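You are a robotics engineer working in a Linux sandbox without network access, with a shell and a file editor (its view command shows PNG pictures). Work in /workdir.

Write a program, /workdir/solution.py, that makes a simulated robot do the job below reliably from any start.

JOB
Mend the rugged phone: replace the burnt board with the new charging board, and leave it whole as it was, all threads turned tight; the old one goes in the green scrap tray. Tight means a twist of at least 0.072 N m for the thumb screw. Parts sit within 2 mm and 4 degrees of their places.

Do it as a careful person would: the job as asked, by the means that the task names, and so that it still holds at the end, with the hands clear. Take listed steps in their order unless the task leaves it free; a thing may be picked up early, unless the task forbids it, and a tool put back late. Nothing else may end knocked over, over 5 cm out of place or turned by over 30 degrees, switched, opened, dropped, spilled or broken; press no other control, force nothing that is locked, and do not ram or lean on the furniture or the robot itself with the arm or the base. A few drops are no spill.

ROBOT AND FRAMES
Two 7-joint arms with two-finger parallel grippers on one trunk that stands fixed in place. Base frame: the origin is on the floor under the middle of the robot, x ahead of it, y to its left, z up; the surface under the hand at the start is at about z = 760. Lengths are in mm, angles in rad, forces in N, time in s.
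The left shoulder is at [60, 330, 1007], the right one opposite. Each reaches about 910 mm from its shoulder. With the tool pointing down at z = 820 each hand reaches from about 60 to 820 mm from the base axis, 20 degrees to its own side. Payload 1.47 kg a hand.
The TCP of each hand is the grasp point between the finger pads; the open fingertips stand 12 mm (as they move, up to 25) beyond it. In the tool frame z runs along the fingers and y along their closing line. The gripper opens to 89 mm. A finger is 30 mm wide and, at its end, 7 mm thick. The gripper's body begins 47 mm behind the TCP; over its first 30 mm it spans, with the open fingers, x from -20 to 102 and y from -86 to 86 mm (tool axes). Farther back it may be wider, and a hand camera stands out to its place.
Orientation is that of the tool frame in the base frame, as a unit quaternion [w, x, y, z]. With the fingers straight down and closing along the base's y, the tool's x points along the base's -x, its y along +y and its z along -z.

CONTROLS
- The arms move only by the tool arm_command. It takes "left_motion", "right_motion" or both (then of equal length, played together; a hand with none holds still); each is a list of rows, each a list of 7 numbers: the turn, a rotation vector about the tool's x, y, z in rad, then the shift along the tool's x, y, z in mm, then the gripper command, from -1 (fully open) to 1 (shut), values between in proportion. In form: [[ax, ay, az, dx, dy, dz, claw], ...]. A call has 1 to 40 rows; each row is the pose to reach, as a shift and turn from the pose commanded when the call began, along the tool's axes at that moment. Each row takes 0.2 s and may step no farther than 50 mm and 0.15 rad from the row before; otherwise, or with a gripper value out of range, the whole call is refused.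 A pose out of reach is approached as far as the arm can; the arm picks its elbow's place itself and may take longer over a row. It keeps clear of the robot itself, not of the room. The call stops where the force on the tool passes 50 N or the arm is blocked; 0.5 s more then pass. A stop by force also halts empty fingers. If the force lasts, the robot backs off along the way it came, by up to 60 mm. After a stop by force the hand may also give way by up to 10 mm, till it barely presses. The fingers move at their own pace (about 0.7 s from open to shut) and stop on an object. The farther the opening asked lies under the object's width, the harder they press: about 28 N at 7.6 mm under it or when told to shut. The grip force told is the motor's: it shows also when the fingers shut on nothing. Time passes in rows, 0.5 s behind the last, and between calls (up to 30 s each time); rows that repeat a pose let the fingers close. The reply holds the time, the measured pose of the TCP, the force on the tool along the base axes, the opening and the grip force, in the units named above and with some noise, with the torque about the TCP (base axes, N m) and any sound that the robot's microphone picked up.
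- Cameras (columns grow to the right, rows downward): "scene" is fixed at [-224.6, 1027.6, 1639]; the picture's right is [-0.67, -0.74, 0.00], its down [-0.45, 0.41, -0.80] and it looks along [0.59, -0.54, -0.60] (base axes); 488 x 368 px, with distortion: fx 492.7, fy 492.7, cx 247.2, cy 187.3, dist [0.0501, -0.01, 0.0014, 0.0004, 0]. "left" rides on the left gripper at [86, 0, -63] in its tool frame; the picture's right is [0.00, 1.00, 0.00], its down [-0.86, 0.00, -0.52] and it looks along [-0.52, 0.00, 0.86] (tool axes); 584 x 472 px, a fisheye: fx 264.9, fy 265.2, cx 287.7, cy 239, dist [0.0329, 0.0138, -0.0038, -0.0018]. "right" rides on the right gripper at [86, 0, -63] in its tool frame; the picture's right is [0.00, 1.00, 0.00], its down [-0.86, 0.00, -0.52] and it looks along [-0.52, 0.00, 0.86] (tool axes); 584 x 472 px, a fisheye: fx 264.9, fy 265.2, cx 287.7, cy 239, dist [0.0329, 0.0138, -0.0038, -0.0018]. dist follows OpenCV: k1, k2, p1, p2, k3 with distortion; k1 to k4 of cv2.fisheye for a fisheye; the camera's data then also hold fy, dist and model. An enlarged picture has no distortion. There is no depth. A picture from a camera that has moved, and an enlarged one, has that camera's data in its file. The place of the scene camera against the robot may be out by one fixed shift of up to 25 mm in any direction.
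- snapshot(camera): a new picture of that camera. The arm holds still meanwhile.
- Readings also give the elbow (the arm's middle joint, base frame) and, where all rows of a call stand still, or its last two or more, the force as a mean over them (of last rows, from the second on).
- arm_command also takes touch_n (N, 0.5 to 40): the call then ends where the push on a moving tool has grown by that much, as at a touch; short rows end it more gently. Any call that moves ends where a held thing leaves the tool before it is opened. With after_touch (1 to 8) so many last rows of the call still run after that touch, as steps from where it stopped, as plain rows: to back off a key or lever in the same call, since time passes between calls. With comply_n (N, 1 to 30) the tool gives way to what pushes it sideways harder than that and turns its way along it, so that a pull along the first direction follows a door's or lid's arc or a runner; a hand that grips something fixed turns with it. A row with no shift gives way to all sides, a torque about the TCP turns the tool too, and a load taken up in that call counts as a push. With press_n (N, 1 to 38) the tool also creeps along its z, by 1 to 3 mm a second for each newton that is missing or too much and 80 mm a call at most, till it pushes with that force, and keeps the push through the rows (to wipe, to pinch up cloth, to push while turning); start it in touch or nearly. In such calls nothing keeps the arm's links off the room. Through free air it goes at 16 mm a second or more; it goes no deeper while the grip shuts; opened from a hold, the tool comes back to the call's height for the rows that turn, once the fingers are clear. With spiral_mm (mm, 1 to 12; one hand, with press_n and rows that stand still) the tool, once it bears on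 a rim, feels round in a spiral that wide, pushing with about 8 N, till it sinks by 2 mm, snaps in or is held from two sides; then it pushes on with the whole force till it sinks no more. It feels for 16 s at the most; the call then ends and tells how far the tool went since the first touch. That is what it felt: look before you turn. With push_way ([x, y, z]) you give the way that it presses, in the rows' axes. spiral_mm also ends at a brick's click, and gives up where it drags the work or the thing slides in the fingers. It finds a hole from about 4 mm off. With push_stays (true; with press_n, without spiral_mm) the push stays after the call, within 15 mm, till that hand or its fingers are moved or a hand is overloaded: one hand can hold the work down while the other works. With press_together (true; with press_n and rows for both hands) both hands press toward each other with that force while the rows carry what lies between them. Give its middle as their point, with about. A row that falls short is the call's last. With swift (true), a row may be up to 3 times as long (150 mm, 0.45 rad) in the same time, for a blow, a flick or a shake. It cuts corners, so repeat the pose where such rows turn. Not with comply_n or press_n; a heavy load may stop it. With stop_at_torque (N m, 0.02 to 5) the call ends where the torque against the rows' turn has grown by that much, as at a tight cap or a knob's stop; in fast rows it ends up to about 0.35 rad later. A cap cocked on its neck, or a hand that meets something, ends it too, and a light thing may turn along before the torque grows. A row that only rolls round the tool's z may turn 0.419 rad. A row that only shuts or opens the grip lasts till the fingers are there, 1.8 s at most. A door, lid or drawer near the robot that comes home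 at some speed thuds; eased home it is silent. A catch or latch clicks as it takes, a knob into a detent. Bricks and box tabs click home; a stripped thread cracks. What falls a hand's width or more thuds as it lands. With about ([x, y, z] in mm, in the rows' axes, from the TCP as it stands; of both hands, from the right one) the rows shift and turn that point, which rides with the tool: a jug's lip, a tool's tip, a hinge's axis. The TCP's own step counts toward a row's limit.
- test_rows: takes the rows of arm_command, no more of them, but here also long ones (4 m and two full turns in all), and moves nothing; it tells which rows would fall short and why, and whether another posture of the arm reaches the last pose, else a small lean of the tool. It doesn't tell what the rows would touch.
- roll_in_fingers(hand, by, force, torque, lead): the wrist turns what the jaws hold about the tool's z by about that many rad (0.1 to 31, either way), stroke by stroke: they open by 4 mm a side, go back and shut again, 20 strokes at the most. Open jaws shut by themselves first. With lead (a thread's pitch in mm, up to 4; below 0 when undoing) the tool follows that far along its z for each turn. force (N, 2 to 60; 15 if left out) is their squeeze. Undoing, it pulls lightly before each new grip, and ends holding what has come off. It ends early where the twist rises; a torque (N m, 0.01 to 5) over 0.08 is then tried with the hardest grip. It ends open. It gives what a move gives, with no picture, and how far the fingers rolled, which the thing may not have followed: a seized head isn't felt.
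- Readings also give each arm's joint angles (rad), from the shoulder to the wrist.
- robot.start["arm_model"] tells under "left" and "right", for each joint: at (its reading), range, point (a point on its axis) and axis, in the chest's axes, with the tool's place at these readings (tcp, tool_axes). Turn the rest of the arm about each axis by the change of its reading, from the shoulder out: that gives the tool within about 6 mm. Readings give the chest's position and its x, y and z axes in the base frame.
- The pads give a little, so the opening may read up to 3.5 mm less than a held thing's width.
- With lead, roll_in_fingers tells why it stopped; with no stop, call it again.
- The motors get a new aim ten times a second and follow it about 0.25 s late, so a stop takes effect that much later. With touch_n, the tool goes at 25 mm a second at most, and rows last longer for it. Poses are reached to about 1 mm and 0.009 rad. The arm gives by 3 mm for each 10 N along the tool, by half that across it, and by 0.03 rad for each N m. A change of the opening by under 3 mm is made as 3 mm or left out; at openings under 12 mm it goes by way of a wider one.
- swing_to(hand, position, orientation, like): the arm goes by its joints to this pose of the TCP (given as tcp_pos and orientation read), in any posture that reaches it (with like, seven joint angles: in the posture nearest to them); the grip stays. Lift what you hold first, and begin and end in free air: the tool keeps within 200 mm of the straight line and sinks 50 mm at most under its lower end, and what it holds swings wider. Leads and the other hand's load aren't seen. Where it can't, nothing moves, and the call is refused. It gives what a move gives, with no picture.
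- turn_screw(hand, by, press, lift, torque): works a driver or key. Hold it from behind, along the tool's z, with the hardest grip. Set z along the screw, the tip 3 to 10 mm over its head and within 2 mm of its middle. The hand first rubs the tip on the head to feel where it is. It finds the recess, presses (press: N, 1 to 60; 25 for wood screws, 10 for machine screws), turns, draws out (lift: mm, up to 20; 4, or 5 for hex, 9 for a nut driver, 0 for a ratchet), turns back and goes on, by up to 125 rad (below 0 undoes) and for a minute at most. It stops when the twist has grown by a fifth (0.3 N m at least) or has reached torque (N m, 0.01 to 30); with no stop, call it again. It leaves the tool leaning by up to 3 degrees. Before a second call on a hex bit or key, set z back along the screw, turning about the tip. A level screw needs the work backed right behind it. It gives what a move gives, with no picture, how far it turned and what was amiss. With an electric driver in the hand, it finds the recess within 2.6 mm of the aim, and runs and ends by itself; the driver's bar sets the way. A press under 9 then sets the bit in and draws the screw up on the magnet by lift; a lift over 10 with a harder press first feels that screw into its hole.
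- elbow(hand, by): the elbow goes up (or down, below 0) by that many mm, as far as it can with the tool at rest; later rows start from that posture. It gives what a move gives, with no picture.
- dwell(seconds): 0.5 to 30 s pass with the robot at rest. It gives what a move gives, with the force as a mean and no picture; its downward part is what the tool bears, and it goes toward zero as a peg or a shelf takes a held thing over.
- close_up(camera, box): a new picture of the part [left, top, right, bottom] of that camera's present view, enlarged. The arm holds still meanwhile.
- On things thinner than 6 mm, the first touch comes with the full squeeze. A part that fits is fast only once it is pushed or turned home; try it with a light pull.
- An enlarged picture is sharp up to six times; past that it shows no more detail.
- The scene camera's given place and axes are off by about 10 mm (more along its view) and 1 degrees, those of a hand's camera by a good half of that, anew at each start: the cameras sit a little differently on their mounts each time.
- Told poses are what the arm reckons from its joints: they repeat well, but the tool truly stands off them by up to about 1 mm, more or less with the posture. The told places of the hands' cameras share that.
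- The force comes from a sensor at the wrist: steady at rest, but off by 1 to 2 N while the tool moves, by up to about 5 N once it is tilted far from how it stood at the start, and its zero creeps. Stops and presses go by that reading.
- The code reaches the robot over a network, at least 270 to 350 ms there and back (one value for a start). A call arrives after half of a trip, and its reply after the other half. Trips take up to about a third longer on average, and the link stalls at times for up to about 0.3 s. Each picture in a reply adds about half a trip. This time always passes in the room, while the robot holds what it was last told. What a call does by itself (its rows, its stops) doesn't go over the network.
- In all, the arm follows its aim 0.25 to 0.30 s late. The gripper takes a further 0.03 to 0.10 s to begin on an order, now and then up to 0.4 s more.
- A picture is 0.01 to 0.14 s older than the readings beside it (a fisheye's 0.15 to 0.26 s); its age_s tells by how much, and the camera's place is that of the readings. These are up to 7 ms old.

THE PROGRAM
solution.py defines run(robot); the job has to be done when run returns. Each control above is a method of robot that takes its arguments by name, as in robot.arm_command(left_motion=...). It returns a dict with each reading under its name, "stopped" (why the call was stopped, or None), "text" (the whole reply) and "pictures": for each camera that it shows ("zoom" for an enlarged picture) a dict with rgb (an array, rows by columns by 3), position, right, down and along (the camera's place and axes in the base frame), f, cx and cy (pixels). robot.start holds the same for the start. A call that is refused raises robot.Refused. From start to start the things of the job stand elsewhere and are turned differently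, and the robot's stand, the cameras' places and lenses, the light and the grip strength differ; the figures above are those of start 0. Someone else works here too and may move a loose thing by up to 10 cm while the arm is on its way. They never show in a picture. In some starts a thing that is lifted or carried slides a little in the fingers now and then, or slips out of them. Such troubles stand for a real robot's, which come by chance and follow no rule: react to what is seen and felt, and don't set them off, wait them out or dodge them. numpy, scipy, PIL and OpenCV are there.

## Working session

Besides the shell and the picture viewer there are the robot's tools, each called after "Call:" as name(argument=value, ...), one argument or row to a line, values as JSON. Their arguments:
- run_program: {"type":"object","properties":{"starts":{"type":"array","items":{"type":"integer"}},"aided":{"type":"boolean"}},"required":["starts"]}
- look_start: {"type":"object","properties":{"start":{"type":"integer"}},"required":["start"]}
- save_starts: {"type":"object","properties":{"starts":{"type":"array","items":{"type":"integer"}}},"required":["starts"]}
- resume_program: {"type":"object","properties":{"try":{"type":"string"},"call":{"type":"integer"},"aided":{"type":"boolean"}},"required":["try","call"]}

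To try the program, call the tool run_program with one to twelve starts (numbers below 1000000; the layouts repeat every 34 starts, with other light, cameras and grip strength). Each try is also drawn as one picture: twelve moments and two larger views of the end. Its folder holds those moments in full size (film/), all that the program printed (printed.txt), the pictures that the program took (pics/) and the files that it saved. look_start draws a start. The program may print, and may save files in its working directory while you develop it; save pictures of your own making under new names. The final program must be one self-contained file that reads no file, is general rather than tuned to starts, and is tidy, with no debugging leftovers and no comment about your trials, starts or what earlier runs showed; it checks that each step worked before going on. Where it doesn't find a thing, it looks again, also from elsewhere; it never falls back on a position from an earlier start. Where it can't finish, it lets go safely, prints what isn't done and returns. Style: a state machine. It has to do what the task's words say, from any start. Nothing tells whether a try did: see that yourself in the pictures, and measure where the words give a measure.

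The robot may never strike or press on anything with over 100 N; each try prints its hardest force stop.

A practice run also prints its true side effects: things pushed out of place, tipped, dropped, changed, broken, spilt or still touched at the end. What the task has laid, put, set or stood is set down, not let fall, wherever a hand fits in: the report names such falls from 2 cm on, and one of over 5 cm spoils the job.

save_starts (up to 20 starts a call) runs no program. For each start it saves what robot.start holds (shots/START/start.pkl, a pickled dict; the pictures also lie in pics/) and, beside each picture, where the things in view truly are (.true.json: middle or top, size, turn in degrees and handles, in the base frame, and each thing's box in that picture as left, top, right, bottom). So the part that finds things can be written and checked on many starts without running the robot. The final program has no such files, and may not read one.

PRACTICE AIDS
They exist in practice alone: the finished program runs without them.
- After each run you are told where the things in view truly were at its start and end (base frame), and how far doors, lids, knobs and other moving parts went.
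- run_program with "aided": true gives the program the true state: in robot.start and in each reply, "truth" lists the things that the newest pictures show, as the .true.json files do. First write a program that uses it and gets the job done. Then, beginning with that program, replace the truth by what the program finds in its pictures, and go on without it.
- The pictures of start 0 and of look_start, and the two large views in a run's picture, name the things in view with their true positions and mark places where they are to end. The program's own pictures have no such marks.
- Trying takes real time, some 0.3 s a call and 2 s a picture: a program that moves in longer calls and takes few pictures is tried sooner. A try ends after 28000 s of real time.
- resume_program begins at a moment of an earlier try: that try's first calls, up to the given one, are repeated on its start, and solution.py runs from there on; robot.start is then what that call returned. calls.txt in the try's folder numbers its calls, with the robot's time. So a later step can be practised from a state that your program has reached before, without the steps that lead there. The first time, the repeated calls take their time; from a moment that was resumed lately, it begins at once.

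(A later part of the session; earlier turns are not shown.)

```bash
cd /workdir && cat src/00_head.py src/10_vision.py src/20_match.py
```

```text
"""Replaces the burnt charging board of a rugged phone.

The left hand fetches the new board; the right hand opens the phone, swaps the boards and closes it again.
Every part is found in the hand cameras' pictures before it is taken and checked there after it is set down.
Lengths are in mm, angles in rad, forces in N.
"""
from collections import Counter, namedtuple
from enum import Enum
from itertools import combinations

import cv2
import numpy as np
from scipy import ndimage
from scipy.optimize import least_squares
from scipy.spatial.transform import Rotation

# ---------------------------------------------------------------- geometry

UP = np.array([0.0, 0.0, 1.0])
OPEN = 88.8


def tip_length(width):
    """How far the fingertips stand beyond the TCP at an opening."""
    return float(np.interp(width, (0, 14, 26, 40, 56, 72, OPEN), (24.5, 25.3, 25.3, 24.3, 22.1, 18.2, 12.2)))


def rot(axis, angle):
    return Rotation.from_euler(axis, angle).as_matrix()


def rotvec(v):
    return Rotation.from_rotvec(v).as_matrix()


def pointing_down(yaw, lean=0.0):
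    """Tool axes with the fingers down. A lean raises the camera's side and sends the fingertips towards it."""
    return rot("z", yaw) @ np.diag([-1.0, 1.0, -1.0]) @ rot("y", lean)


def wrap(angle):
    return (angle + np.pi) % (2 * np.pi) - np.pi


class Pose:
    """A rigid frame. `a @ b` chains two frames, `a(points)` maps points out of the frame."""

    def __init__(self, p=(0, 0, 0), R=None):
        self.p = np.array(p, float)
        self.R = np.eye(3) if R is None else np.array(R, float)

    @staticmethod
    def level(x, y, z, yaw=0.0):
        return Pose((x, y, z), rot("z", yaw))

    def __matmul__(self, other):
        return Pose(self(other.p), self.R @ other.R)

    def __call__(self, points):
        return np.asarray(points, float) @ self.R.T + self.p

    def inv(self):
        return Pose(-self.R.T @ self.p, self.R.T)

    def moved(self, shift):
        return Pose(self.p + shift, self.R)

    def at_height(self, z):
        return Pose((self.p[0], self.p[1], z), self.R)

    def level_frame(self):
        return Pose.level(*self.p, self.yaw)

    def nudged(self, six):
        """Shifted and turned along its own axes by [dx, dy, dz, rx, ry, rz]."""
        return self @ Pose(six[:3], rotvec(six[3:]))

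    @property
    def yaw(self):
        return float(np.arctan2(self.R[1, 0], self.R[0, 0]))

    @property
    def tilt(self):
        return float(np.arccos(np.clip(abs(self.R[2, 2]), 0, 1)))

    @property
    def turn(self):
        return Rotation.from_matrix(self.R).as_rotvec()

    @property
    def angle(self):
        return float(np.linalg.norm(self.turn))


def rectangle(x0, x1, y0, y1):
    return np.array([[x0, y0], [x1, y0], [x1, y1], [x0, y1]], float)


def chamfered(x0, x1, y0, y1, cut):
    return np.array([[x0, y0 + cut], [x0 + cut, y0], [x1 - cut, y0], [x1, y0 + cut],
                     [x1, y1 - cut], [x1 - cut, y1], [x0 + cut, y1], [x0, y1 - cut]], float)


def disc(x, y, radius, corners=20):
    a = np.arange(corners) * 2 * np.pi / corners
    return np.c_[x + radius * np.cos(a), y + radius * np.sin(a)]


def raised(outline, z):
    return np.c_[outline, np.full(len(outline), z)]


# ---------------------------------------------------------------- pictures

class View:
    """A picture and the camera that took it; `mount` corrects the camera's told place."""

    def __init__(self, picture, mount=None, tool=None, width=OPEN):
        self.picture, self.tool, self.width = picture, tool, width
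        self.rgb = np.asarray(picture["rgb"], np.float32)
        u, _, vt = np.linalg.svd(np.column_stack([picture[k] for k in ("right", "down", "along")]))
        self.told = Pose(picture["position"], u @ vt)
        self.camera = self.told @ (mount or Pose())

    def project(self, points, camera=None):
        x, y, z = np.atleast_2d((camera or self.camera).inv()(points)).T
        pic = self.picture
        if pic.get("model") == "fisheye":
            r = np.hypot(x, y) + 1e-9
            t = np.arctan2(r, z)
            scale = t * np.polyval([*pic["dist"][3::-1], 1], t * t) / r
        else:
            scale = 1 / np.maximum(z, 1e-3)
        return np.c_[pic["cx"] + pic["f"] * x * scale, pic["cy"] + pic.get("fy", pic["f"]) * y * scale]

    def inside(self, uv, margin=1):
        rows, columns = self.rgb.shape[:2]
        return ((uv[..., 0] >= margin) & (uv[..., 0] < columns - 1 - margin)
                & (uv[..., 1] >= margin) & (uv[..., 1] < rows - 1 - margin))

    def hidden(self, points):
        """Which points the hand's own fingers cover."""
        covered = np.zeros(len(points), bool)
        if self.tool is None:
            return covered
        eye = self.tool.inv()(self.camera.p)
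        rays = self.tool.inv()(points) - eye + 1e-9
        for side in (-1, 1):
            corners = np.array([[-16, side * (self.width / 2 - 0.5), -50],
                                [16, side * (self.width / 2 + 14), tip_length(self.width) + 1]])
            hits = (corners[:, None] - eye) / rays
            enter, leave = hits.min(0).max(1), hits.max(0).min(1)
            covered |= (enter < leave) & (enter < 1)
        return covered

    def pixels_per_mm(self, point):
        return self.picture["f"] / np.linalg.norm(point - self.camera.p)

    def plan(self, frame, half_x, half_y, step):
        return Plan(self, frame, half_x, half_y, step)


class Plan:
    """A view resampled onto the x-y plane of a frame: columns run along x, rows along y."""

    def __init__(self, view, frame, half_x, half_y, step):
        self.frame, self.step = frame, step
        self.middle = np.array([round(half_x / step), round(half_y / step)])
        columns, rows = np.meshgrid(np.arange(2 * self.middle[0] + 1), np.arange(2 * self.middle[1] + 1))
        self.points = self.point(np.c_[columns.ravel(), rows.ravel()]).reshape(*rows.shape, 3)
        uv = view.project(self.points.reshape(-1, 3)).reshape(*rows.shape, 2).astype(np.float32)
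        rgb = view.rgb
        blur = 0.4 * step * view.pixels_per_mm(frame.p)
        if blur > 0.5:
            rgb = cv2.GaussianBlur(rgb, (0, 0), blur)
        self.rgb = cv2.remap(rgb, uv[..., 0], uv[..., 1], cv2.INTER_LINEAR, borderMode=cv2.BORDER_REPLICATE)
        self.seen = view.inside(uv)

    def point(self, cells):
        return self.frame(raised((np.atleast_2d(cells) - self.middle) * self.step, 0))

    def cell(self, points):
        return np.atleast_2d(self.frame.inv()(points))[:, :2] / self.step + self.middle
# ---------------------------------------------------------------- matching patterns to pictures

class Patch:
    """A flat, evenly coloured area of a part. With `against`, its rim serves for exact fits."""

    def __init__(self, outline, z, colour, against=None):
        self.outline, self.z = np.asarray(outline, float), z
        self.colour = None if colour is None else np.array(colour, float)
        self.against = against


class Pattern:
    """What a part looks like from above, in its own frame."""

    def __init__(self, patches, spacing):
        self.patches = patches
        points, normals, weights = [], [], []
        for patch in patches:
            if patch.against is None:
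                continue
            weight = patch.colour - patch.against
            for a, b in zip(patch.outline, np.roll(patch.outline, -1, axis=0)):
                length = np.linalg.norm(b - a)
                count = max(1, int(length / spacing))
                for k in range(count):
                    points.append([*(a + (b - a) * (k + 1) / (count + 1)), patch.z])
                    normals.append([(b[1] - a[1]) / length, (a[0] - b[0]) / length, 0])
                    weights.append(weight / np.linalg.norm(weight))
        self.points, self.normals, self.weights = map(np.array, (points, normals, weights))
        self.radius = max(np.linalg.norm(patch.outline, axis=1).max() for patch in patches)

    def paint(self, yaw, step):
        """The pattern as a small picture and the mask of its known cells."""
        fine, half = 3, int(self.radius / step) + 2
        size = 2 * half + 1
        canvas = np.zeros((size * fine, size * fine, 4), np.float32)
        for patch in self.patches:
            cells = (patch.outline @ rot("z", yaw)[:2, :2].T / step + half + 0.5) * fine - 0.5
            value = (0, 0, 0, 0) if patch.colour is None else (*patch.colour, 1)
            cv2.fillPoly(canvas, [np.round(cells * 16).astype(np.int32)], value, shift=4)
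        canvas = cv2.resize(canvas, (size, size), interpolation=cv2.INTER_AREA)
        cover = cv2.GaussianBlur(canvas, (0, 0), 0.7)
        return cover[..., :3] / np.maximum(cover[..., 3:], 1e-3), (canvas[..., 3] > 0.9).astype(np.float32)


def search(view, pattern, frame, reach, turns, step, keep=3):
    """The likeliest poses of a pattern in a frame's plane, within `reach` of its origin, as (likeness, pose)."""
    half = reach + pattern.radius + 3 * step
    plan = view.plan(frame, half, half, step)
    image = plan.rgb - plan.rgb.mean()
    squares = (image ** 2).sum(2)
    best, best_turn = -1.0, 0.0
    for turn in turns:
        colours, mask = pattern.paint(turn, step)
        cells = mask.sum()
        template = (colours - (colours * mask[..., None]).sum() / (3 * cells)) * mask[..., None]
        product = cv2.matchTemplate(image, template.astype(np.float32), cv2.TM_CCORR)
        total = cv2.matchTemplate(image.sum(2), mask, cv2.TM_CCORR)
        spread = cv2.matchTemplate(squares, mask, cv2.TM_CCORR) - total ** 2 / (3 * cells)
        likeness = product / np.sqrt((np.maximum(spread, 0) + 200 * cells) * (template ** 2).sum())
        best_turn = np.where(likeness > best, turn, best_turn)
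        best = np.maximum(best, likeness)
    rim = (image.shape[0] - best.shape[0]) // 2
    best = np.where(plan.seen[rim:-rim, rim:-rim], best, -1)
    return [(likeness, Pose(plan.point(np.add(cell, rim))[0], frame.R @ rot("z", best_turn[cell[::-1]])))
            for likeness, cell in peaks(best, keep, max(2, 0.12 * reach / step))]


def search_discs(view, radius, frame, reach, keep=1):
    """The likeliest poses of a mirroring disc, as (likeness, pose). Only its rim and its evenness tell."""
    step = max(0.15, reach / 150)
    blur, cells = max(0.8, 0.2 / step), radius / step
    plan = view.plan(frame, reach + radius + 2, reach + radius + 2, step)
    down, across = np.gradient(cv2.GaussianBlur(np.log(plan.rgb + 30), (0, 0), blur), axis=(0, 1))

    def strength(slope):
        size = blur * np.linalg.norm(slope, axis=2)
        return size / (size + 0.04)

    rim = np.mean([ndimage.shift(strength(x * across + y * down), (-y * cells, -x * cells), order=1)
                   for x, y in disc(0, 0, 1, 32)], axis=0)
    inner = cv2.getStructuringElement(cv2.MORPH_ELLIPSE, (2 * int(cells - 2.5 * blur - 0.2 / step) + 1,) * 2)
    likeness = rim - cv2.filter2D(strength(np.hypot(across, down)), -1, inner / inner.sum())
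    likeness[~plan.seen | (np.linalg.norm(plan.points - frame.p, axis=2) > reach)] = -1
    return [(value, Pose(plan.point(cell)[0], frame.R)) for value, cell in peaks(likeness, keep, cells)]


def peaks(scores, count, apart):
    """The highest scores and their (column, row), some cells apart."""
    scores = scores.astype(np.float32)
    for _ in range(count):
        _, score, _, cell = cv2.minMaxLoc(scores)
        yield score, cell
        cv2.circle(scores, cell, int(apart), -1, -1)


class Edges:
    """Where a pattern's rims truly lie in a view, sought within `reach` mm of where a pose puts them."""

    def __init__(self, view, pattern, pose, reach, camera=None):
        world = pose(pattern.points)
        normals = pattern.normals @ pose.R.T
        uv = view.project(world, camera)
        along = view.project(world + np.cross(pose.R[:, 2], normals), camera) - uv
        along /= np.linalg.norm(along, axis=1, keepdims=True) + 1e-9
        across = np.c_[-along[:, 1], along[:, 0]]
        scale = ((view.project(world + normals, camera) - uv) * across).sum(1)
        across *= np.sign(scale)[:, None]
        scale = np.maximum(np.abs(scale), 1e-3)
        span = int(2 * np.clip(reach * np.median(scale), 2, 40)) + 6
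        offsets = 0.5 * np.arange(-span, span + 1)
        profile = 0
        for side in (-1.0, 0.0, 1.0):
            at = (uv + side * along)[:, None] + offsets[:, None] * across[:, None]
            at = at.astype(np.float32)
            colours = cv2.remap(view.rgb, at[..., 0], at[..., 1], cv2.INTER_CUBIC)
            profile = profile + (colours * pattern.weights[:, None]).sum(2) / 3
        fall = -2 * ndimage.gaussian_filter1d(profile, 2.0, axis=1, order=1)
        rows = np.arange(len(uv))
        peak = 5 + np.argmax((fall * (1 - 0.4 * (offsets / offsets[-1]) ** 2))[:, 5:-5], axis=1)
        before, here, after = (fall[rows, peak + k] for k in (-1, 0, 1))
        shift = np.clip((after - before) / np.maximum(2 * (2 * here - before - after), 1e-6), -1, 1)
        self.visible = view.inside(uv, 4) & ~view.hidden(world)
        strong = (here > 3.0) & (here >= before - 0.05 * here) & (here >= after - 0.05 * here)
        self.used = self.visible & strong
        self.view, self.points = view, pattern.points[self.used]
        self.across, self.scale = across[self.used], scale[self.used]
        self.pixels = (uv + (offsets[peak] + 0.5 * shift)[:, None] * across)[self.used]

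    def misses(self, pose, camera=None):
        """How far, in mm, each rim point lies from the edge found for it."""
        if not len(self.points):
            return np.zeros(0)
        return ((self.view.project(pose(self.points), camera) - self.pixels) * self.across).sum(1) / self.scale

    def hits(self, pose):
        return (np.abs(self.misses(pose)) < np.maximum(0.3, 0.8 / self.scale)).sum()


def robust(misses, scale):
    return np.sign(misses) * np.sqrt(np.log1p((misses / scale) ** 2))


LEVEL = (30, 30, 0.01, 1e-4, 1e-4, 0.5)
FREE = (30, 30, 30, 0.5, 0.5, 0.5)
HELD = (30, 30, 30, 0.02, 0.5, 0.1)
FIXED = (0.01, 0.01, 0.01, 1e-4, 1e-4, 1e-4)


def fit(views, pattern, pose, doubt=LEVEL, reaches=(2.5, 1.2, 0.6)):
    """Refines a pose on the edges in some views, and tells which share of the rims then agrees with them.

    `doubt` is how far each of the pose's six numbers may be off.
    """
    doubt, six = np.array(doubt, float), np.zeros(6)
    for reach in reaches:
        edges = [Edges(view, pattern, pose.nudged(six * doubt), reach) for view in views]

        def errors(x):
            trial = pose.nudged(x * doubt)
            return np.concatenate([robust(e.misses(trial), 0.25 * reach) for e in edges] + [x])

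        six = least_squares(errors, six, x_scale="jac", max_nfev=25).x
    pose = pose.nudged(six * doubt)
    expected = max(sum(e.visible.sum() for e in edges), 0.27 * len(pattern.points))
    return pose, sum(e.hits(pose) for e in edges) / expected


def solve_mount(sightings, pattern, pose, pose_doubt):
    """How a hand's camera truly sits, and where the pattern is, from (view, fitted pose) pairs."""
    doubt = np.r_[[6, 6, 6, 0.012, 0.012, 0.012], pose_doubt]
    edges = [Edges(view, pattern, seen, 0.6) for view, seen in sightings]
    targets = [view.camera.inv()(seen(pattern.points[::12])) for view, seen in sightings]

    def unpack(x):
        x = x * doubt
        return Pose(x[:3], rotvec(x[3:6])), pose.nudged(x[6:])

    def rough(x):
        mount, trial = unpack(x)
        return np.concatenate([((view.told @ mount).inv()(trial(pattern.points[::12])) - target).ravel()
                               for (view, _), target in zip(sightings, targets)] + [x])

    def exact(x):
        mount, trial = unpack(x)
        return np.concatenate([robust(e.misses(trial, e.view.told @ mount), 0.4) for e in edges] + [x])

    x = least_squares(exact, least_squares(rough, np.zeros(12)).x, x_scale="jac", max_nfev=40).x
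    mount, pose = unpack(x)
    return mount, pose, max(np.median(np.abs(e.misses(pose, e.view.told @ mount))) for e in edges)
```

```bash
cd /workdir && cat src/30_parts.py src/40_hand.py src/50_bench.py
```

```text
# ---------------------------------------------------------------- the parts
# A part's frame lies on its top face. x runs along the phone towards its speaker end, z points up.

TABLE = 760.0
PHONE_TOP = TABLE + 35.0
POSTS = (-77.0, 77.0)                           # where the screws go
HEAD, AROUND_HEAD, ON_HEAD = 14.0, 23.0, 5.0    # a screw head's width, and the openings round it and on it
PITCH, THREAD = 0.7, 30.0                       # mm a turn; rad from tight to free
LEAD = PITCH / (2 * np.pi)

ORANGE, SLATE, GREY, WHITE = (215, 110, 55), (65, 65, 70), (115, 115, 130), (210, 210, 220)
BLACK, BLUE, BRASS, YELLOW = (30, 28, 30), (55, 75, 135), (190, 150, 50), (210, 190, 45)
RED, GREEN, OLIVE = (185, 70, 70), (40, 130, 70), (75, 75, 40)

SHELL_PATTERN = Pattern(
    [Patch(chamfered(-86, 86, -38, 38, 8), 0, ORANGE), Patch(rectangle(-25, 25, -9, 9), 0, SLATE),
     Patch(chamfered(-68.95, -51.05, 0.05, 29.95, 3.2), 0.2, SLATE, ORANGE)]
    + [Patch(rectangle(x - 1.22, x + 1.22, y, y + 18), 0.7, SLATE, ORANGE)
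       for x in -34.76 + 8 * np.arange(13) for y in (-32, 14)]
    + [Patch(disc(x, 0, 12), 0, None) for x in POSTS], spacing=3.0)

PHONE_PATTERN = Pattern(
    [Patch(rectangle(-72, -38, -27, 27), -11, BLUE), Patch(rectangle(-68, -56, -26, -4), -9.55, WHITE, BLUE)]
    + [Patch(rectangle(-67, -57, y - 5, y + 5), -5.35, WHITE) for y in (8, 21)]
    + [Patch(disc(-62.1, y, 3.25, 12), -5.35, BLACK, WHITE) for y in (8, 21)]
    + [Patch(disc(x, 0, 4.55), -1.8, BRASS) for x in POSTS]
    + [Patch(disc(x, 0, 2.2, 16), -1.8, BLACK, BRASS) for x in POSTS], spacing=2.0)

BATTERY_PATTERN = Pattern(
    [Patch(rectangle(-33, 31.5, -27, 27), 0, YELLOW), Patch(rectangle(-30, 30, -25, 25), 0, WHITE, YELLOW),
     Patch(rectangle(-33.5, -30.5, -12, 12), 0, RED), Patch(rectangle(-13, 12, -19, -13.5), 0, GREY),
     Patch(rectangle(-19, 18, 2.5, 8), 0, (150, 150, 165)), Patch(rectangle(-23, 23, 11, 17), 0, (150, 150, 165))],
    spacing=2.0)

SPEAKER_PATTERN = Pattern(
    [Patch(rectangle(-14, 14, -27, 27), 0, GREY), Patch(rectangle(-28, -14, -20, 20), 0, GREY),
     Patch(rectangle(-7.95, 7.95, -16.95, 16.95), 0, WHITE, GREY)]
    + [Patch(rectangle(-5.95, 5.95, y - 0.78, y + 0.78), 0, SLATE, WHITE) for y in 3.19 * (np.arange(10) - 4.5)],
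    spacing=1.5)


def board_pattern(colour, marks):
    return Pattern([Patch(rectangle(-12, 12, -24, 24), -3, colour), *marks,
                    Patch(rectangle(-9.9, 1.9, -21.9, -12.1), -0.3, WHITE, SLATE),
                    Patch(disc(-4, 16, 5), -0.1, WHITE, SLATE)], spacing=1.2)


NEW_BOARD_PATTERN = board_pattern(GREEN, [Patch(rectangle(4.7, 11.7, -4, 4), -1.0, WHITE, SLATE),
                                          Patch(rectangle(-8, -1, -6, 8), -2, SLATE)])
OLD_BOARD_PATTERN = board_pattern(OLIVE, [Patch(disc(*blot), -1, BLACK) for blot in
                                          ((4, 0, 7), (-2, -6, 7), (5, 9, 5), (6, -12, 4))])
SPARE_PATTERN = Pattern([Patch(rectangle(-30, 30, -36, 36), 0, WHITE), *NEW_BOARD_PATTERN.patches], spacing=3.0)


# The tool's pose in a part's frame, the width that it then holds, and how wide the fingers open round it.
Grip = namedtuple("Grip", "pose width opening")


def level_grip(x, depth, width, opening):
    return Grip(Pose((x, 0, tip_length(width) - depth), pointing_down(0)), width, opening)


def corner_grip(corner, yaw, lean, width, opening):
    """A grip by a leaning hand, given by the point between the fingertips' lowest corners."""
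    axes = pointing_down(yaw, lean)
    return Grip(Pose(corner - axes @ (-15, 0, tip_length(width)), axes), width, opening)


def board_side_grip(lean):
    """A board taken across its narrow width, by a hand that leans as far as its reach needs."""
    corner = (0, -min(15, 2 / np.tan(lean + 1e-3)), -5.4 - 4 * np.sin(lean))
    return corner_grip(corner, -np.pi / 2, lean, 24, 36)


# Only a finger's corner fits between the guides at a board's ends. The hand may lean either way along the phone.
BOARD_END_GRIPS = (corner_grip((3, 0, -5.4), 0, 0.35, 48, 56), corner_grip((-4.5, 0, -5.4), np.pi, 0.4, 48, 56))

ALL_ROUND = np.radians(np.arange(0, 360, 9))
NEARLY = np.radians(np.arange(-12, 13, 3))
EITHER_WAY = np.r_[NEARLY, NEARLY + np.pi]


class Part:
    """A thing to be found and, but for the phone itself, to be handled."""

    def __init__(self, name, pattern, grain, size, height, seat=(0, 0, 0), entry=0, grip=None, rest=None, repeat=0):
        self.name, self.pattern = name, pattern
        self.grain, self.repeat = grain, repeat             # a cell size that resolves its pattern; its period along x
        self.size, self.height = np.array(size), height     # half its length and width; its whole height
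        self.radius = float(np.hypot(*size))
        self.rest = rest or Pose((0, 0, height))            # how it lies on a flat surface
        self.seat, self.entry = Pose(seat), entry           # its place in the phone; how deep it sinks in there
        self.grip = grip                                    # how the right hand takes it
        self.pose = None                                    # where it was last seen

    def lies_on_table(self):
        return abs(self.pose.p[2] - TABLE - self.rest.p[2]) < 4 and abs(self.pose.tilt - self.rest.tilt) < 0.1

    def guesses(self, view, frame, reach):
        """Poses, in a wide stretch round a frame, that are worth a closer look."""
        step = max(2 * self.grain, reach / 130)
        return [pose for _, pose in search(view, self.pattern, frame, reach, ALL_ROUND, step, keep=4)]

    def match(self, view, frame, reach, turns=NEARLY, doubt=FREE):
        """Its pose near a frame as a view shows it, or None."""
        reaches = self.grain * np.array([2, 1.3, 0.8, 0.5])
        guesses = search(view, self.pattern, frame, reach, turns, self.grain, keep=2)
        fits = [fit([view], self.pattern, guess, doubt, reaches)
                for likeness, guess in guesses if likeness > max(0.25, 0.85 * guesses[0][0])]
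        if fits and self.repeat:
            best = max(fits, key=lambda result: result[1])[0]
            fits += [fit([view], self.pattern, best @ Pose((x, 0, 0)), doubt, reaches[2:])
                     for x in (-self.repeat, self.repeat)]
        pose, agreement = max(fits, key=lambda result: result[1], default=(None, 0))
        return pose if agreement > 0.7 else None

    def measure(self, view, expected, reach, doubt=FREE):
        """Its pose near the expected one, or None. It is truest if the part lies in the expected plane."""
        pose = self.match(view, expected, reach, doubt=doubt)
        if pose:
            offset = expected.inv() @ pose
            if abs(offset.p[2]) < 2.2 and offset.tilt < np.clip(1.5 / max(self.size), 0.03, 0.07):
                flat, agreement = fit([view], self.pattern, expected @ offset.level_frame().at_height(0), LEVEL)
                return flat if agreement > 0.82 else pose
        return pose


class Screw(Part):
    """A thumb screw, known by the round top of its head. Out of the phone it stands on its flat tip."""

    TOP = 6.3

    def __init__(self, name, x):
        super().__init__(name, None, 0, (7, 7), 16.0, (x, 0, 10 + LEAD * THREAD), 2.7,
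                         level_grip(0, 7.8, HEAD, AROUND_HEAD))
        self.fast, self.tight = True, False     # it is in its thread; it has been tightened afresh
        self.undone = 0.0                       # how far it is turned back from tight

    def guesses(self, view, frame, reach):
        found = search_discs(view, self.TOP, frame.at_height(TABLE + self.height), reach, keep=4)
        return [Pose.level(*pose.p, self.pose.yaw) for _, pose in found]

    def match(self, view, frame, reach, turns=None, doubt=FREE):
        likeness, pose = search_discs(view, self.TOP, frame, reach)[0]
        return pose if likeness > 0.45 else None

    def measure(self, view, expected, reach, doubt=FREE):
        """A held screw that seems to have shifted far has slid down the fingers instead."""
        pose = self.match(view, expected, reach)
        if pose and doubt is HELD and np.linalg.norm(pose.p - expected.p) > 1.2:
            ray = pose.p - view.camera.p
            pose = pose.moved(ray * ((expected.p - pose.p)[:2] @ ray[:2]) / (ray[:2] @ ray[:2]))
        return pose
# ---------------------------------------------------------------- the hands

CLEAR = PHONE_TOP + 75.0     # a TCP height at which empty fingers pass over everything low on the bench


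class Setback(Exception):
    """A step did not work out; it may be tried again."""


class Hand:
    """One arm with its gripper and camera."""

    ROLL_LIMIT = 2.72
    ELBOW_UP = (-0.26, -0.75, 0.0, 2.45, 0.0, 1.44, -1.83)     # the joints at rest; from here none meets its stop

    def __init__(self, robot, side):
        self.robot, self.side = robot, side
        self.sign = 1 if side == "left" else -1
        self.shoulder = np.array([60.0, 330.0 * self.sign, 1007.0])
        self.lens = robot.start["pictures"][side]
        self.read(robot.start)
        self.eye = self.pose.inv() @ View(self.lens).told
        self.mount = Pose()
        self.opening = OPEN
        self.load = self.hold = self.held_by = None    # the part in the fingers, its pose in the tool, the grip

    def read(self, reply, aim=None):
        """Takes in a reply's readings and tells why its call was stopped, if it was.

        The tool scatters round the pose commanded, so that one is tracked, as a running mean of the readings.
        """
        w, x, y, z = reply[self.side + "_orientation"]
        self.pose = Pose(reply[self.side + "_tcp_pos"], Rotation.from_quat([x, y, z, w]).as_matrix())
        self.width = reply[self.side + "_width"]
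        self.force = np.array(reply.get(self.side + "_mean force", reply[self.side + "_ft_force"]), float)
        self.swivel, self.wrist = (reply[self.side + "_joint angles"][k] for k in (2, 6))
        stopped = reply.get("stopped")
        miss = (aim or self.pose).inv() @ self.pose
        if aim and not stopped and np.linalg.norm(miss.p) < 4 and miss.angle < 0.04:
            self.readings += 1
            self.aim = aim.nudged(np.r_[miss.p, miss.turn] / min(self.readings, 6))
            return None
        self.aim, self.readings = self.pose, 1
        return stopped or (aim and "it fell short")

    def reaches(self, pose, spare=6.0):
        to_shoulder = self.shoulder - pose((0, 0, -246.7))
        along = to_shoulder @ pose.R[:, 2]
        across = np.linalg.norm(to_shoulder - along * pose.R[:, 2])
        return np.hypot(along, across - 76.0) <= 649.0 - spare

    def bearing(self, point):
        return np.arctan2(point[1] - self.shoulder[1], point[0] - self.shoulder[0])

    def heading(self, pose, wrist=0.0):
        """A pose's yaw, counted on the turn of the wrist that lies nearest to the given one."""
        near = self.bearing(pose.p) + self.sign * (np.pi + wrist)
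        return near + wrap(np.arctan2(-pose.R[0, 1], pose.R[1, 1]) - near)

    def send(self, steps, **options):
        """Plays rows of [turn, shift]; tells why they were stopped, if they were."""
        claw = float(np.clip(1 - 2 * self.opening / OPEN, -1, 1))
        rows = [[*map(float, step), claw] for step in steps]
        reply = self.robot.arm_command(**{self.side + "_motion": rows}, **options)
        return self.read(reply, self.aim @ Pose(rows[-1][3:6], rotvec(rows[-1][:3])))

    def move(self, *targets, pace=45.0, **options):
        """Goes through the targets in straight lines, turning the way that keeps the wrist off its stops."""
        poses, start, yaw = [], self.aim, self.heading(self.aim, self.wrist)
        for target in targets:
            turn = self.heading(target) - yaw
            if abs(wrap(turn)) < 0.1:
                turn = wrap(turn)
            bend = Pose(R=start.R.T @ rot("z", -turn) @ target.R).turn
            count = int(max(np.linalg.norm(target.p - start.p) / pace, (abs(turn) + np.linalg.norm(bend)) / 0.14)) + 1
            poses += [Pose(start.p + t * (target.p - start.p), rot("z", t * turn) @ start.R @ rotvec(t * bend))
                      for t in np.arange(1, count + 1) / count]
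            start, yaw = target, yaw + turn
        base = self.aim
        for first in range(0, len(poses), 21):
            steps = [base.inv() @ pose for pose in poses[first:first + 21]]
            stopped = self.send([[*step.turn, *step.p] for step in steps], **options)
            if stopped:
                return stopped
            base = base @ steps[-1]
        return None

    def go(self, *targets, pace=45.0):
        """A move through free air that has to arrive."""
        stopped = self.move(*targets, pace=pace)
        self.check_load()
        if np.linalg.norm(self.pose.p - targets[-1].p) > 8:
            raise Setback(f"the {self.side} hand did not get there ({stopped})")

    def travel(self, target, height, pace=45.0):
        """Goes to a pose by way of a level path on which the TCP keeps at or above `height`."""
        if np.linalg.norm(target.p[:2] - self.aim.p[:2]) < 12:
            return self.go(target, pace=pace)
        corners = [pose.at_height(height) for pose in (self.aim, target) if pose.p[2] < height - 2]
        return self.go(*corners, target, pace=pace)

    def retire(self):
        """Goes up and back to its own side, and rests there with the elbow up."""
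        rest = Pose((320, 400 * self.sign, 1040), pointing_down(self.sign * np.pi / 2))
        if np.linalg.norm(self.pose.p - rest.p) > 10:
            if self.pose.p[2] < CLEAR:
                self.rise(CLEAR - self.pose.p[2], pace=40)
            self.opening = OPEN
            self.go(Pose((min(self.pose.p[0], 380), self.pose.p[1], 1020), self.pose.R), rest)
        if abs(self.swivel) > 0.3:
            x, y, z, w = Rotation.from_matrix(rest.R).as_quat().tolist()
            self.read(self.robot.swing_to(hand=self.side, position=rest.p.tolist(), orientation=[w, x, y, z],
                                          like=list(self.ELBOW_UP)))

    def climb(self, by, pace, **options):
        """Straight up (or down, below 0) without turning; tells whether it was stopped."""
        count = min(int(abs(by) / pace) + 1, 40)
        start, readings, shift = self.aim, self.readings, self.aim.R.T @ UP * by
        stopped = self.send([[0, 0, 0, *(shift * k / count)] for k in range(1, count + 1)], **options)
        if stopped and np.linalg.norm((self.pose.p - start.p)[:2]) < 2:
            self.aim, self.readings = start.at_height(self.pose.p[2]), readings
        self.check_load()
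        return bool(stopped)

    def rise(self, by, pace=20.0):
        self.climb(by, pace)

    def sink(self, by, touch, pace=1.2):
        """Straight down till it touches something; tells whether it did."""
        return self.climb(-by, pace, touch_n=touch)

    def roll(self, angle, sink=0.0, pace=0.41, regrip=None, **options):
        """Turns about the tool's z, after setting the fingers to a new opening if one is given."""
        count = min(int(abs(angle) / pace) + 1, 39)
        steps = [[0, 0, angle * k / count, 0, 0, sink * k / count] for k in range(1, count + 1)]
        if regrip is not None:
            self.opening = regrip
            steps.insert(0, np.zeros(6))
        return self.send(steps, **options)

    def roll_left(self, way):
        """How far the tool can still roll one way (1 or -1) about its z."""
        return way * self.ROLL_LIMIT + self.sign * self.wrist

    def take_stock(self):
        """Plans the next move from where the tool was read to be, which takes out the error that it has now."""
        self.aim, self.readings = self.pose, 1

    def grip(self, opening):
        self.opening = opening
        self.send([np.zeros(6)])

    def weigh(self):
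        """The load that hangs on the tool, as a mean over a moment at rest."""
        self.send([np.zeros(6)] * 4)
        return -self.force[2]

    def is_held_down(self, idle):
        """Tries what the fingers grip with a light pull, and eases it back if it is fast."""
        self.rise(2.5, pace=1)
        fast = self.weigh() - idle > 0.9
        if fast:
            self.sink(2.5, touch=3, pace=1)
        return fast

    def check_load(self):
        """Raises a setback if the part has left the fingers."""
        part = self.load
        if part and self.width < self.held_by.width - 3:
            part.pose, self.load = (self.pose @ self.hold).level_frame(), None
            raise Setback(f"the {part.name} slipped out of the fingers")

    def looking_from(self, place, axes):
        """The tool's pose that puts the camera at a place."""
        return Pose(place - axes @ self.eye.p, axes)

    def snapshot(self):
        return self.view(self.robot.snapshot(camera=self.side)["pictures"][self.side])

    def close_up(self, point, radius):
        """An enlarged picture of what lies within a radius of a point."""
        ahead = View(self.lens)
        uv = ahead.project(point + raised(disc(0, 0, radius), 0), self.pose @ self.eye @ self.mount)
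        size = np.array(ahead.rgb.shape[1::-1])
        low, high = np.clip(uv.min(0), 0, size - 40), np.clip(uv.max(0), 40, size)
        half = min(max((high - low).max() / 2, 30), size.min() / 2)
        middle = np.clip((low + high) / 2, half, size - half)
        box = [int(v) for v in (*(middle - half), *(middle + half))]
        return self.view(self.robot.close_up(camera=self.side, box=box)["pictures"]["zoom"])

    def view(self, picture):
        """A picture of this hand's camera; its place also tells where the tool has come to rest."""
        self.pose = View(picture).told @ self.eye.inv()
        return View(picture, self.mount, self.pose, self.width)
# ---------------------------------------------------------------- the bench

TRAY_RIM, TRAY_FLOOR, TRAY_ROOM = TABLE + 24.0, TABLE + 4.0, np.array([58.0, 43.0])


def find_tray(view, around, reach):
    """The scrap tray's pose at the height of its rim, long side along x, or None."""
    plan = view.plan(Pose((*around[:2], TRAY_RIM)), reach + 85, reach + 85, 2.0)
    r, g, b = np.moveaxis(cv2.GaussianBlur(plan.rgb, (0, 0), 1) + 3, 2, 0)
    green = plan.seen & (g > r) & (g > b) & (r + b < 1.58 * g) & (b > 0.42 * g)
    green = ndimage.binary_opening(ndimage.binary_fill_holes(ndimage.binary_closing(green)), iterations=3)
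    labels, count = ndimage.label(green)
    for label in range(1, count + 1):
        cells = np.argwhere(labels == label)[:, ::-1].astype(np.float32)
        middle, (a, b), angle = cv2.minAreaRect(cells)
        if 105 < 2 * max(a, b) < 155 and 78 < 2 * min(a, b) < 120 and len(cells) > 0.6 * a * b:
            return Pose(plan.point(middle)[0], rot("z", np.radians(angle + (0 if a > b else 90))))
    return None


class Bench:
    """A map of the table top. A place counts as bare where it looks the same from different viewpoints."""

    STEP = 4.0

    def __init__(self, views, phone):
        self.origin = np.array([phone.p[0], -170.0, TABLE])
        plans = [view.plan(Pose(self.origin), 280, 480, self.STEP) for view in views]
        self.points = plans[0].points
        flat = self.points.reshape(-1, 3)
        seen = [plan.seen & ~view.hidden(flat).reshape(plan.seen.shape)
                & (np.linalg.norm(self.points - view.camera.p, axis=2) < 1.9 * (view.camera.p[2] - TABLE))
                for view, plan in zip(views, plans)]
        shades = [np.log(cv2.GaussianBlur(plan.rgb, (0, 0), 0.7) + 25) for plan in plans]
        unlike = np.full(seen[0].shape, -1.0)
        for a, b in combinations(range(len(views)), 2):
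            both = seen[a] & seen[b]
            weight = both[..., None].astype(np.float32)
            difference = (shades[a] - shades[b]) * weight
            difference -= cv2.GaussianBlur(difference, (0, 0), 6) / (cv2.GaussianBlur(weight, (0, 0), 6)[..., None] + 1e-6)
            unlike = np.where(both, np.maximum(unlike, np.abs(difference).max(2)), unlike)
        on_table = self.points[..., 0] > self.front_edge(shades, seen, phone)
        labels, _ = ndimage.label(ndimage.binary_opening(unlike > 0.16) & on_table, np.ones((3, 3)))
        self.raised = (labels > 0) & (np.bincount(labels.ravel())[labels] > 24)
        solid = ndimage.binary_fill_holes(ndimage.binary_closing(self.raised, iterations=3))
        self.bare = on_table & (unlike >= 0) & ~solid
        self.refusals = 0

    def front_edge(self, shades, seen, phone):
        """The x of the table's front edge: the strongest long line between the robot and the phone."""
        steps = np.concatenate([np.linalg.norm(np.gradient(shade, axis=1), axis=2)[known.any(1)]
                                * known[known.any(1)] for shade, known in zip(shades, seen)])
        xs = self.points[0, :, 0]
        return xs[np.argmax(np.where(xs < phone.p[0] - 50, np.percentile(steps, 40, axis=0), 0))]

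    def covered(self, pose, half):
        """The cells under a rectangle."""
        return (np.abs(pose.level_frame().inv()(self.points)[..., :2]) < half).all(2)

    def rule_out(self, point):
        """Marks a place where a part met something on its way down."""
        self.refusals += 1
        self.bare &= ~self.covered(Pose(point), (30, 30))

    def spots(self, half, taken, near):
        """Bare places for a rectangle that lies along the table's axes, the roomy and near ones first."""
        free = self.bare.copy()
        for pose, size in taken:
            free &= ~self.covered(pose, size)
        cells = 2 * np.ceil(np.array(half[::-1]) / self.STEP).astype(int) + 1
        room = ndimage.distance_transform_edt(ndimage.minimum_filter(free, cells, mode="constant")) * self.STEP
        places = self.points[room > 0]
        cost = np.linalg.norm(places[:, :2] - near[:2], axis=1) - 6 * np.minimum(room[room > 0], 24)
        return places[np.argsort(cost)]

    def crosses_clutter(self, start, end, radius, known):
        """Whether something of unknown height stands within a radius of a straight path."""
        clutter = self.raised.copy()
        for pose, size in known:
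            clutter &= ~self.covered(pose, np.add(size, 45))
        path = np.linspace(start[:2], end[:2], 25)
        return bool((np.linalg.norm(self.points[clutter][:, None, :2] - path, axis=2) < radius).any())
```

```bash
cd /workdir && sed -n 1,300p src/60_job.py
```

```text
# ---------------------------------------------------------------- the job

class State(Enum):
    SURVEY = "finding the phone, the new board and the scrap tray"
    CALIBRATE = "calibrating the hand cameras"
    FETCH_BOARD = "fetching the new board"
    SCREWS_OUT = "taking out the thumb screws"
    SHELL_OFF = "taking off the back shell"
    BATTERY_OUT = "taking out the battery"
    SPEAKER_OUT = "taking out the speaker"
    SCRAP_BOARD = "putting the burnt board in the scrap tray"
    BOARD_IN = "fitting the new board"
    SPEAKER_IN = "fitting the speaker"
    BATTERY_IN = "fitting the battery"
    SHELL_ON = "fitting the back shell"
    SCREWS_IN = "starting the thumb screws"
    TIGHTEN = "tightening the thumb screws"
    DONE = "done"


OUTLOOKS = ((620, 20, 1100), (620, -170, 1100), (620, -360, 1100))
FROM_ABOVE = pointing_down(np.pi, 0.44)
ALONG_TABLE = -np.pi / 2
NUDGES = ((0, 0), (0, 0), (0.7, 0), (-0.7, 0), (0, 0.7), (0, -0.7), (0, 0), (0.7, 0.7), (-0.7, -0.7), (0.7, -0.7),
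          (-0.7, 0.7), (1.4, 0), (-1.4, 0))
TIGHT = 0.12    # N m, well over the 0.072 asked for


class Repair:
    """The state machine. Each state is a method that returns the next state or raises a setback."""

    ATTEMPTS = 6

    def __init__(self, robot):
        self.robot = robot
        self.left, self.right = Hand(robot, "left"), Hand(robot, "right")
        self.phone = Part("phone", PHONE_PATTERN, 0.9, (105, 56), 35.0)
        self.shell = Part("back shell", SHELL_PATTERN, 1.5, (86, 38), 14.0, (0, 0, 0), 12.0,
                          level_grip(0, -2.7, 16, 30), repeat=8.0)
        self.battery = Part("battery", BATTERY_PATTERN, 1.0, (34, 27), 9.0, (4.1, 0, -2.5), 9.0,
                            level_grip(-3, 6.7, 54, 64))
        self.speaker = Part("speaker", SPEAKER_PATTERN, 0.5, (30, 27), 12.0, (56, 0, -2.1), 6.0,
                            level_grip(0, 4.8, 54, 64), rest=Pose((0, 0, 8.8), rot("y", 0.21)))
        self.old_board = Part("burnt board", OLD_BOARD_PATTERN, 0.6, (12, 24), 6.0, (56, 0, -8.2), 2.5)
        self.new_board = Part("new board", NEW_BOARD_PATTERN, 0.6, (12, 24), 6.0, (56, 0, -8.2), 2.5)
        self.screws = (Screw("upper thumb screw", POSTS[0]), Screw("lower thumb screw", POSTS[1]))
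        self.parts = (self.shell, self.battery, self.speaker, self.old_board, self.new_board, *self.screws)
        self.tray = self.spare_tray = self.bench = None
        self.overviews, self.sightings = [], []
        self.scrapper = self.right                  # the hand that takes the burnt board to the tray
        self.phone_measured = False

    def run(self, state=State.SURVEY):
        setbacks = Counter()
        while state is not State.DONE:
            try:
                state = self.step(state)
            except (Setback, self.robot.Refused) as trouble:
                print(f"While {state.value}: {trouble}")
                setbacks[state] += 1
                if setbacks[state] == self.ATTEMPTS:
                    break
        self.withdraw()
        left_over = [later.value for later in list(State)[list(State).index(state):-1]]
        print("Not done: " + "; ".join(left_over) if left_over else "The phone is mended.")

    def step(self, state):
        for hand in (self.left, self.right):
            if hand.load:
                self.park(hand)
        return getattr(self, state.name.lower())()

    def withdraw(self):
        """Sets down whatever is held, if need be right where it is, and takes both hands clear."""
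        for hand in (self.left, self.right):
            for action in (self.park, self.let_down, Hand.retire):
                try:
                    if bool(hand.load) != (action is Hand.retire):
                        action(hand)
                except (Setback, self.robot.Refused) as trouble:
                    print(f"While withdrawing: {trouble}")

    # ------------------------------------------------------------ states

    def survey(self):
        hand = self.right
        self.left.retire()
        hand.retire()
        self.overviews, self.sightings = [], []
        hand.opening = 12.0
        for outlook in OUTLOOKS:
            hand.travel(hand.looking_from(np.array(outlook), FROM_ABOVE), CLEAR)
            view = hand.snapshot()
            self.overviews.append(view)
            for _, guess in search(view, SHELL_PATTERN, Pose((*outlook[:2], PHONE_TOP)), 260, ALL_ROUND, 3.0, keep=1):
                self.sight_shell(hand, guess, self.sightings)
            self.tray = self.tray or find_tray(view, outlook, 330)
        if not self.sightings or not self.tray:
            raise Setback("the phone or the scrap tray is not in sight")
        found = [search(view, SPARE_PATTERN, Pose((720, 100, TABLE + 17)), 300, ALL_ROUND, 2.0)[0]
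                 for view in self.overviews[:2]]
        self.new_board.pose = max(found, key=lambda match: match[0])[1]
        self.shell.pose = self.sightings[-1][1].at_height(PHONE_TOP).level_frame()
        return State.CALIBRATE

    def calibrate(self):
        """Works out how the cameras truly sit from several views of the shell."""
        hand, shell = self.right, self.shell
        inward = np.append(hand.shoulder[:2] - shell.pose.p[:2], 0)
        over = shell.pose.p + 20 * inward / np.linalg.norm(inward) + 85 * UP
        sightings = list(self.sightings)
        hand.opening = OPEN
        for yaw in (-1.9, -0.4):
            hand.travel(Pose(over, pointing_down(yaw)), CLEAR)
            self.sight_shell(hand, shell.pose, sightings)
        if len(sightings) < len(self.sightings) + 2:
            return State.SURVEY
        hand.mount, shell.pose, miss = solve_mount(sightings, SHELL_PATTERN, shell.pose, LEVEL)
        if miss > 0.45:
            hand.mount = Pose()
            return State.SURVEY
        self.phone.pose = shell.pose
        views = [View(view.picture, hand.mount, view.tool, view.width) for view in self.overviews]
        self.bench = Bench(views, self.phone.pose)
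        hand.retire()

        hand, sightings = self.left, []
        for lean in np.radians(np.arange(0, 70, 5)):
            axes = pointing_down(np.pi + hand.bearing(shell.pose.p) + 0.35, lean)
            outlook = hand.looking_from(shell.pose.p - 280 * (axes @ hand.eye.R[:, 2]), axes)
            if hand.reaches(outlook, 15):
                break
        hand.go(Pose((380, 120, 1000), outlook.R), outlook)
        self.sight_shell(hand, shell.pose, sightings)
        if not sightings:
            hand.retire()
            return State.SURVEY
        hand.mount = solve_mount(sightings, SHELL_PATTERN, shell.pose, FIXED)[0]
        return State.FETCH_BOARD

    def fetch_board(self):
        """The spare tray is beyond the right hand's reach, so the left one brings the board over."""
        board = self.new_board
        self.choose_board_grip()
        self.right.retire()
        self.locate(self.left, board)
        self.spare_tray = self.spare_tray or board.pose @ Pose((36, 0, 0))
        if not (board.lies_on_table() and self.right_reaches(board, board.pose)):
            self.take(self.left, board)
            self.park(self.left)
        self.left.retire()
        return State.SCREWS_OUT

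    def screws_out(self):
        for screw in self.screws:
            if screw.fast:
                self.unscrew(screw)
                self.park(self.right)
            self.locate(self.right, screw)
        return State.SHELL_OFF

    def shell_off(self):
        self.take_out(self.shell)
        return State.BATTERY_OUT

    def battery_out(self):
        self.take_out(self.battery)
        return State.SPEAKER_OUT

    def speaker_out(self):
        self.take_out(self.speaker)
        return State.SCRAP_BOARD

    def scrap_board(self):
        board, hand = self.old_board, self.scrapper
        board.pose = board.pose or self.phone.pose @ board.seat
        self.choose_board_grip()
        (self.right if hand is self.left else self.left).retire()
        self.locate(hand, board)
        if not self.in_tray(board):
            self.take(hand, board)
            self.set_down(hand, self.carry_to_tray(hand))
            self.locate(hand, board)
            if not self.in_tray(board):
                raise Setback("the burnt board does not lie in the tray")
        self.left.retire()
        return State.BOARD_IN

    def board_in(self):
        self.choose_board_grip()
        self.put_in(self.new_board)
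        return State.SPEAKER_IN

    def speaker_in(self):
        self.put_in(self.speaker)
        return State.BATTERY_IN

    def battery_in(self):
        self.put_in(self.battery)
        return State.SHELL_ON

    def shell_on(self):
        self.put_in(self.shell)
        return State.SCREWS_IN

    def screws_in(self):
        hand = self.right
        for screw in self.screws:
            if not screw.fast:
                self.measure_closed_phone()
                self.locate(hand, screw)
                self.take(hand, screw)
                self.insert(screw)
                screw.fast, screw.undone = True, THREAD
        return State.TIGHTEN

    def tighten(self):
        hand = self.right
        for screw in self.screws:
            if screw.tight:
                continue
            self.straddle(screw)
            while screw.undone > 5 and not self.stroke(screw, screw.undone - 4, stop_at_torque=0.05):
                pass
            hand.roll(hand.roll_left(-1), regrip=AROUND_HEAD)
            stopped = hand.read(self.robot.roll_in_fingers(hand=hand.side, by=min(screw.undone + 11, 31),
                                                           torque=TIGHT, lead=PITCH))
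            self.leave_screw()
            screw.tight = "rose to the torque" in (stopped or "")
            if not screw.tight:
                screw.undone = THREAD
                raise Setback(f"the {screw.name} does not come tight ({stopped or 'it turns on and on'})")
        return State.DONE

    # ------------------------------------------------------------ screws

    def unscrew(self, screw):
        """Turns a screw out of its thread and lifts it."""
        hand = self.right
        self.straddle(screw)
        if screw.undone >= THREAD:
            self.unbind(screw)
        while screw.undone < THREAD - 3.5:
            self.stroke(screw, -THREAD)
        for _ in range(3):
            hand.grip(AROUND_HEAD)
            idle = hand.weigh()
            self.stroke(screw, -THREAD)
            if not hand.is_held_down(idle):
                screw.fast = False
                hand.load, hand.held_by, hand.hold = screw, screw.grip, screw.grip.pose.inv()
                return hand.rise(8, pace=3)
        self.leave_screw()
        raise Setback(f"the {screw.name} is still in its thread")

    def unbind(self, screw):
        """Frees a screw that has dropped back into its thread, or that is too stiff for the usual grip."""
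        hand = self.right
        self.stroke(screw, 3.5)
        hand.read(self.robot.roll_in_fingers(hand=hand.side, by=-1.5, force=60, torque=2 * TIGHT))
        screw.undone = 0.0

    def screw_grip(self, screw):
        """Where the TCP belongs on a screw that is in the phone."""
        sunk = LEAD * np.clip(THREAD - screw.undone, 0, THREAD)
        return (self.phone.pose @ screw.seat @ screw.grip.pose).p - sunk * UP

    def straddle(self, screw):
        hand = self.right
        self.measure_closed_phone()
        hand.opening = AROUND_HEAD
        grip = Pose(self.screw_grip(screw), pointing_down(self.phone.pose.yaw))
        hand.travel(grip.moved(22 * UP), grip.p[2] + 22)
        if hand.move(grip, pace=4, touch_n=4):
            hand.rise(40)
            raise Setback(f"the fingers met something over the {screw.name}")

    def stroke(self, screw, angle, **options):
        """Winds the wrist back and turns a screw by up to an angle (above 0 does it up); tells if it was stopped."""
        hand, way = self.right, np.sign(angle)
        hand.roll(hand.roll_left(-way), regrip=AROUND_HEAD)
        before = hand.heading(hand.aim, hand.wrist)
        grip = Pose(self.screw_grip(screw), pointing_down(before))
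        error = grip.inv() @ hand.aim
        if np.linalg.norm(error.p) > 0.45 or error.angle > 0.008:
            hand.move(grip, pace=5)
        angle = way * min(abs(angle), abs(hand.roll_left(way)))
        stopped = hand.roll(angle, LEAD * angle, regrip=ON_HEAD, **options)
        if abs(hand.width - HEAD) > 2.5:
            self.leave_screw()
            raise Setback(f"the fingers missed the {screw.name}")
        screw.undone -= before - hand.heading(hand.pose, hand.wrist)
        return bool(stopped)

    def leave_screw(self):
        self.right.grip(AROUND_HEAD)
        self.right.rise(24)

    # ------------------------------------------------------------ the phone's parts
```

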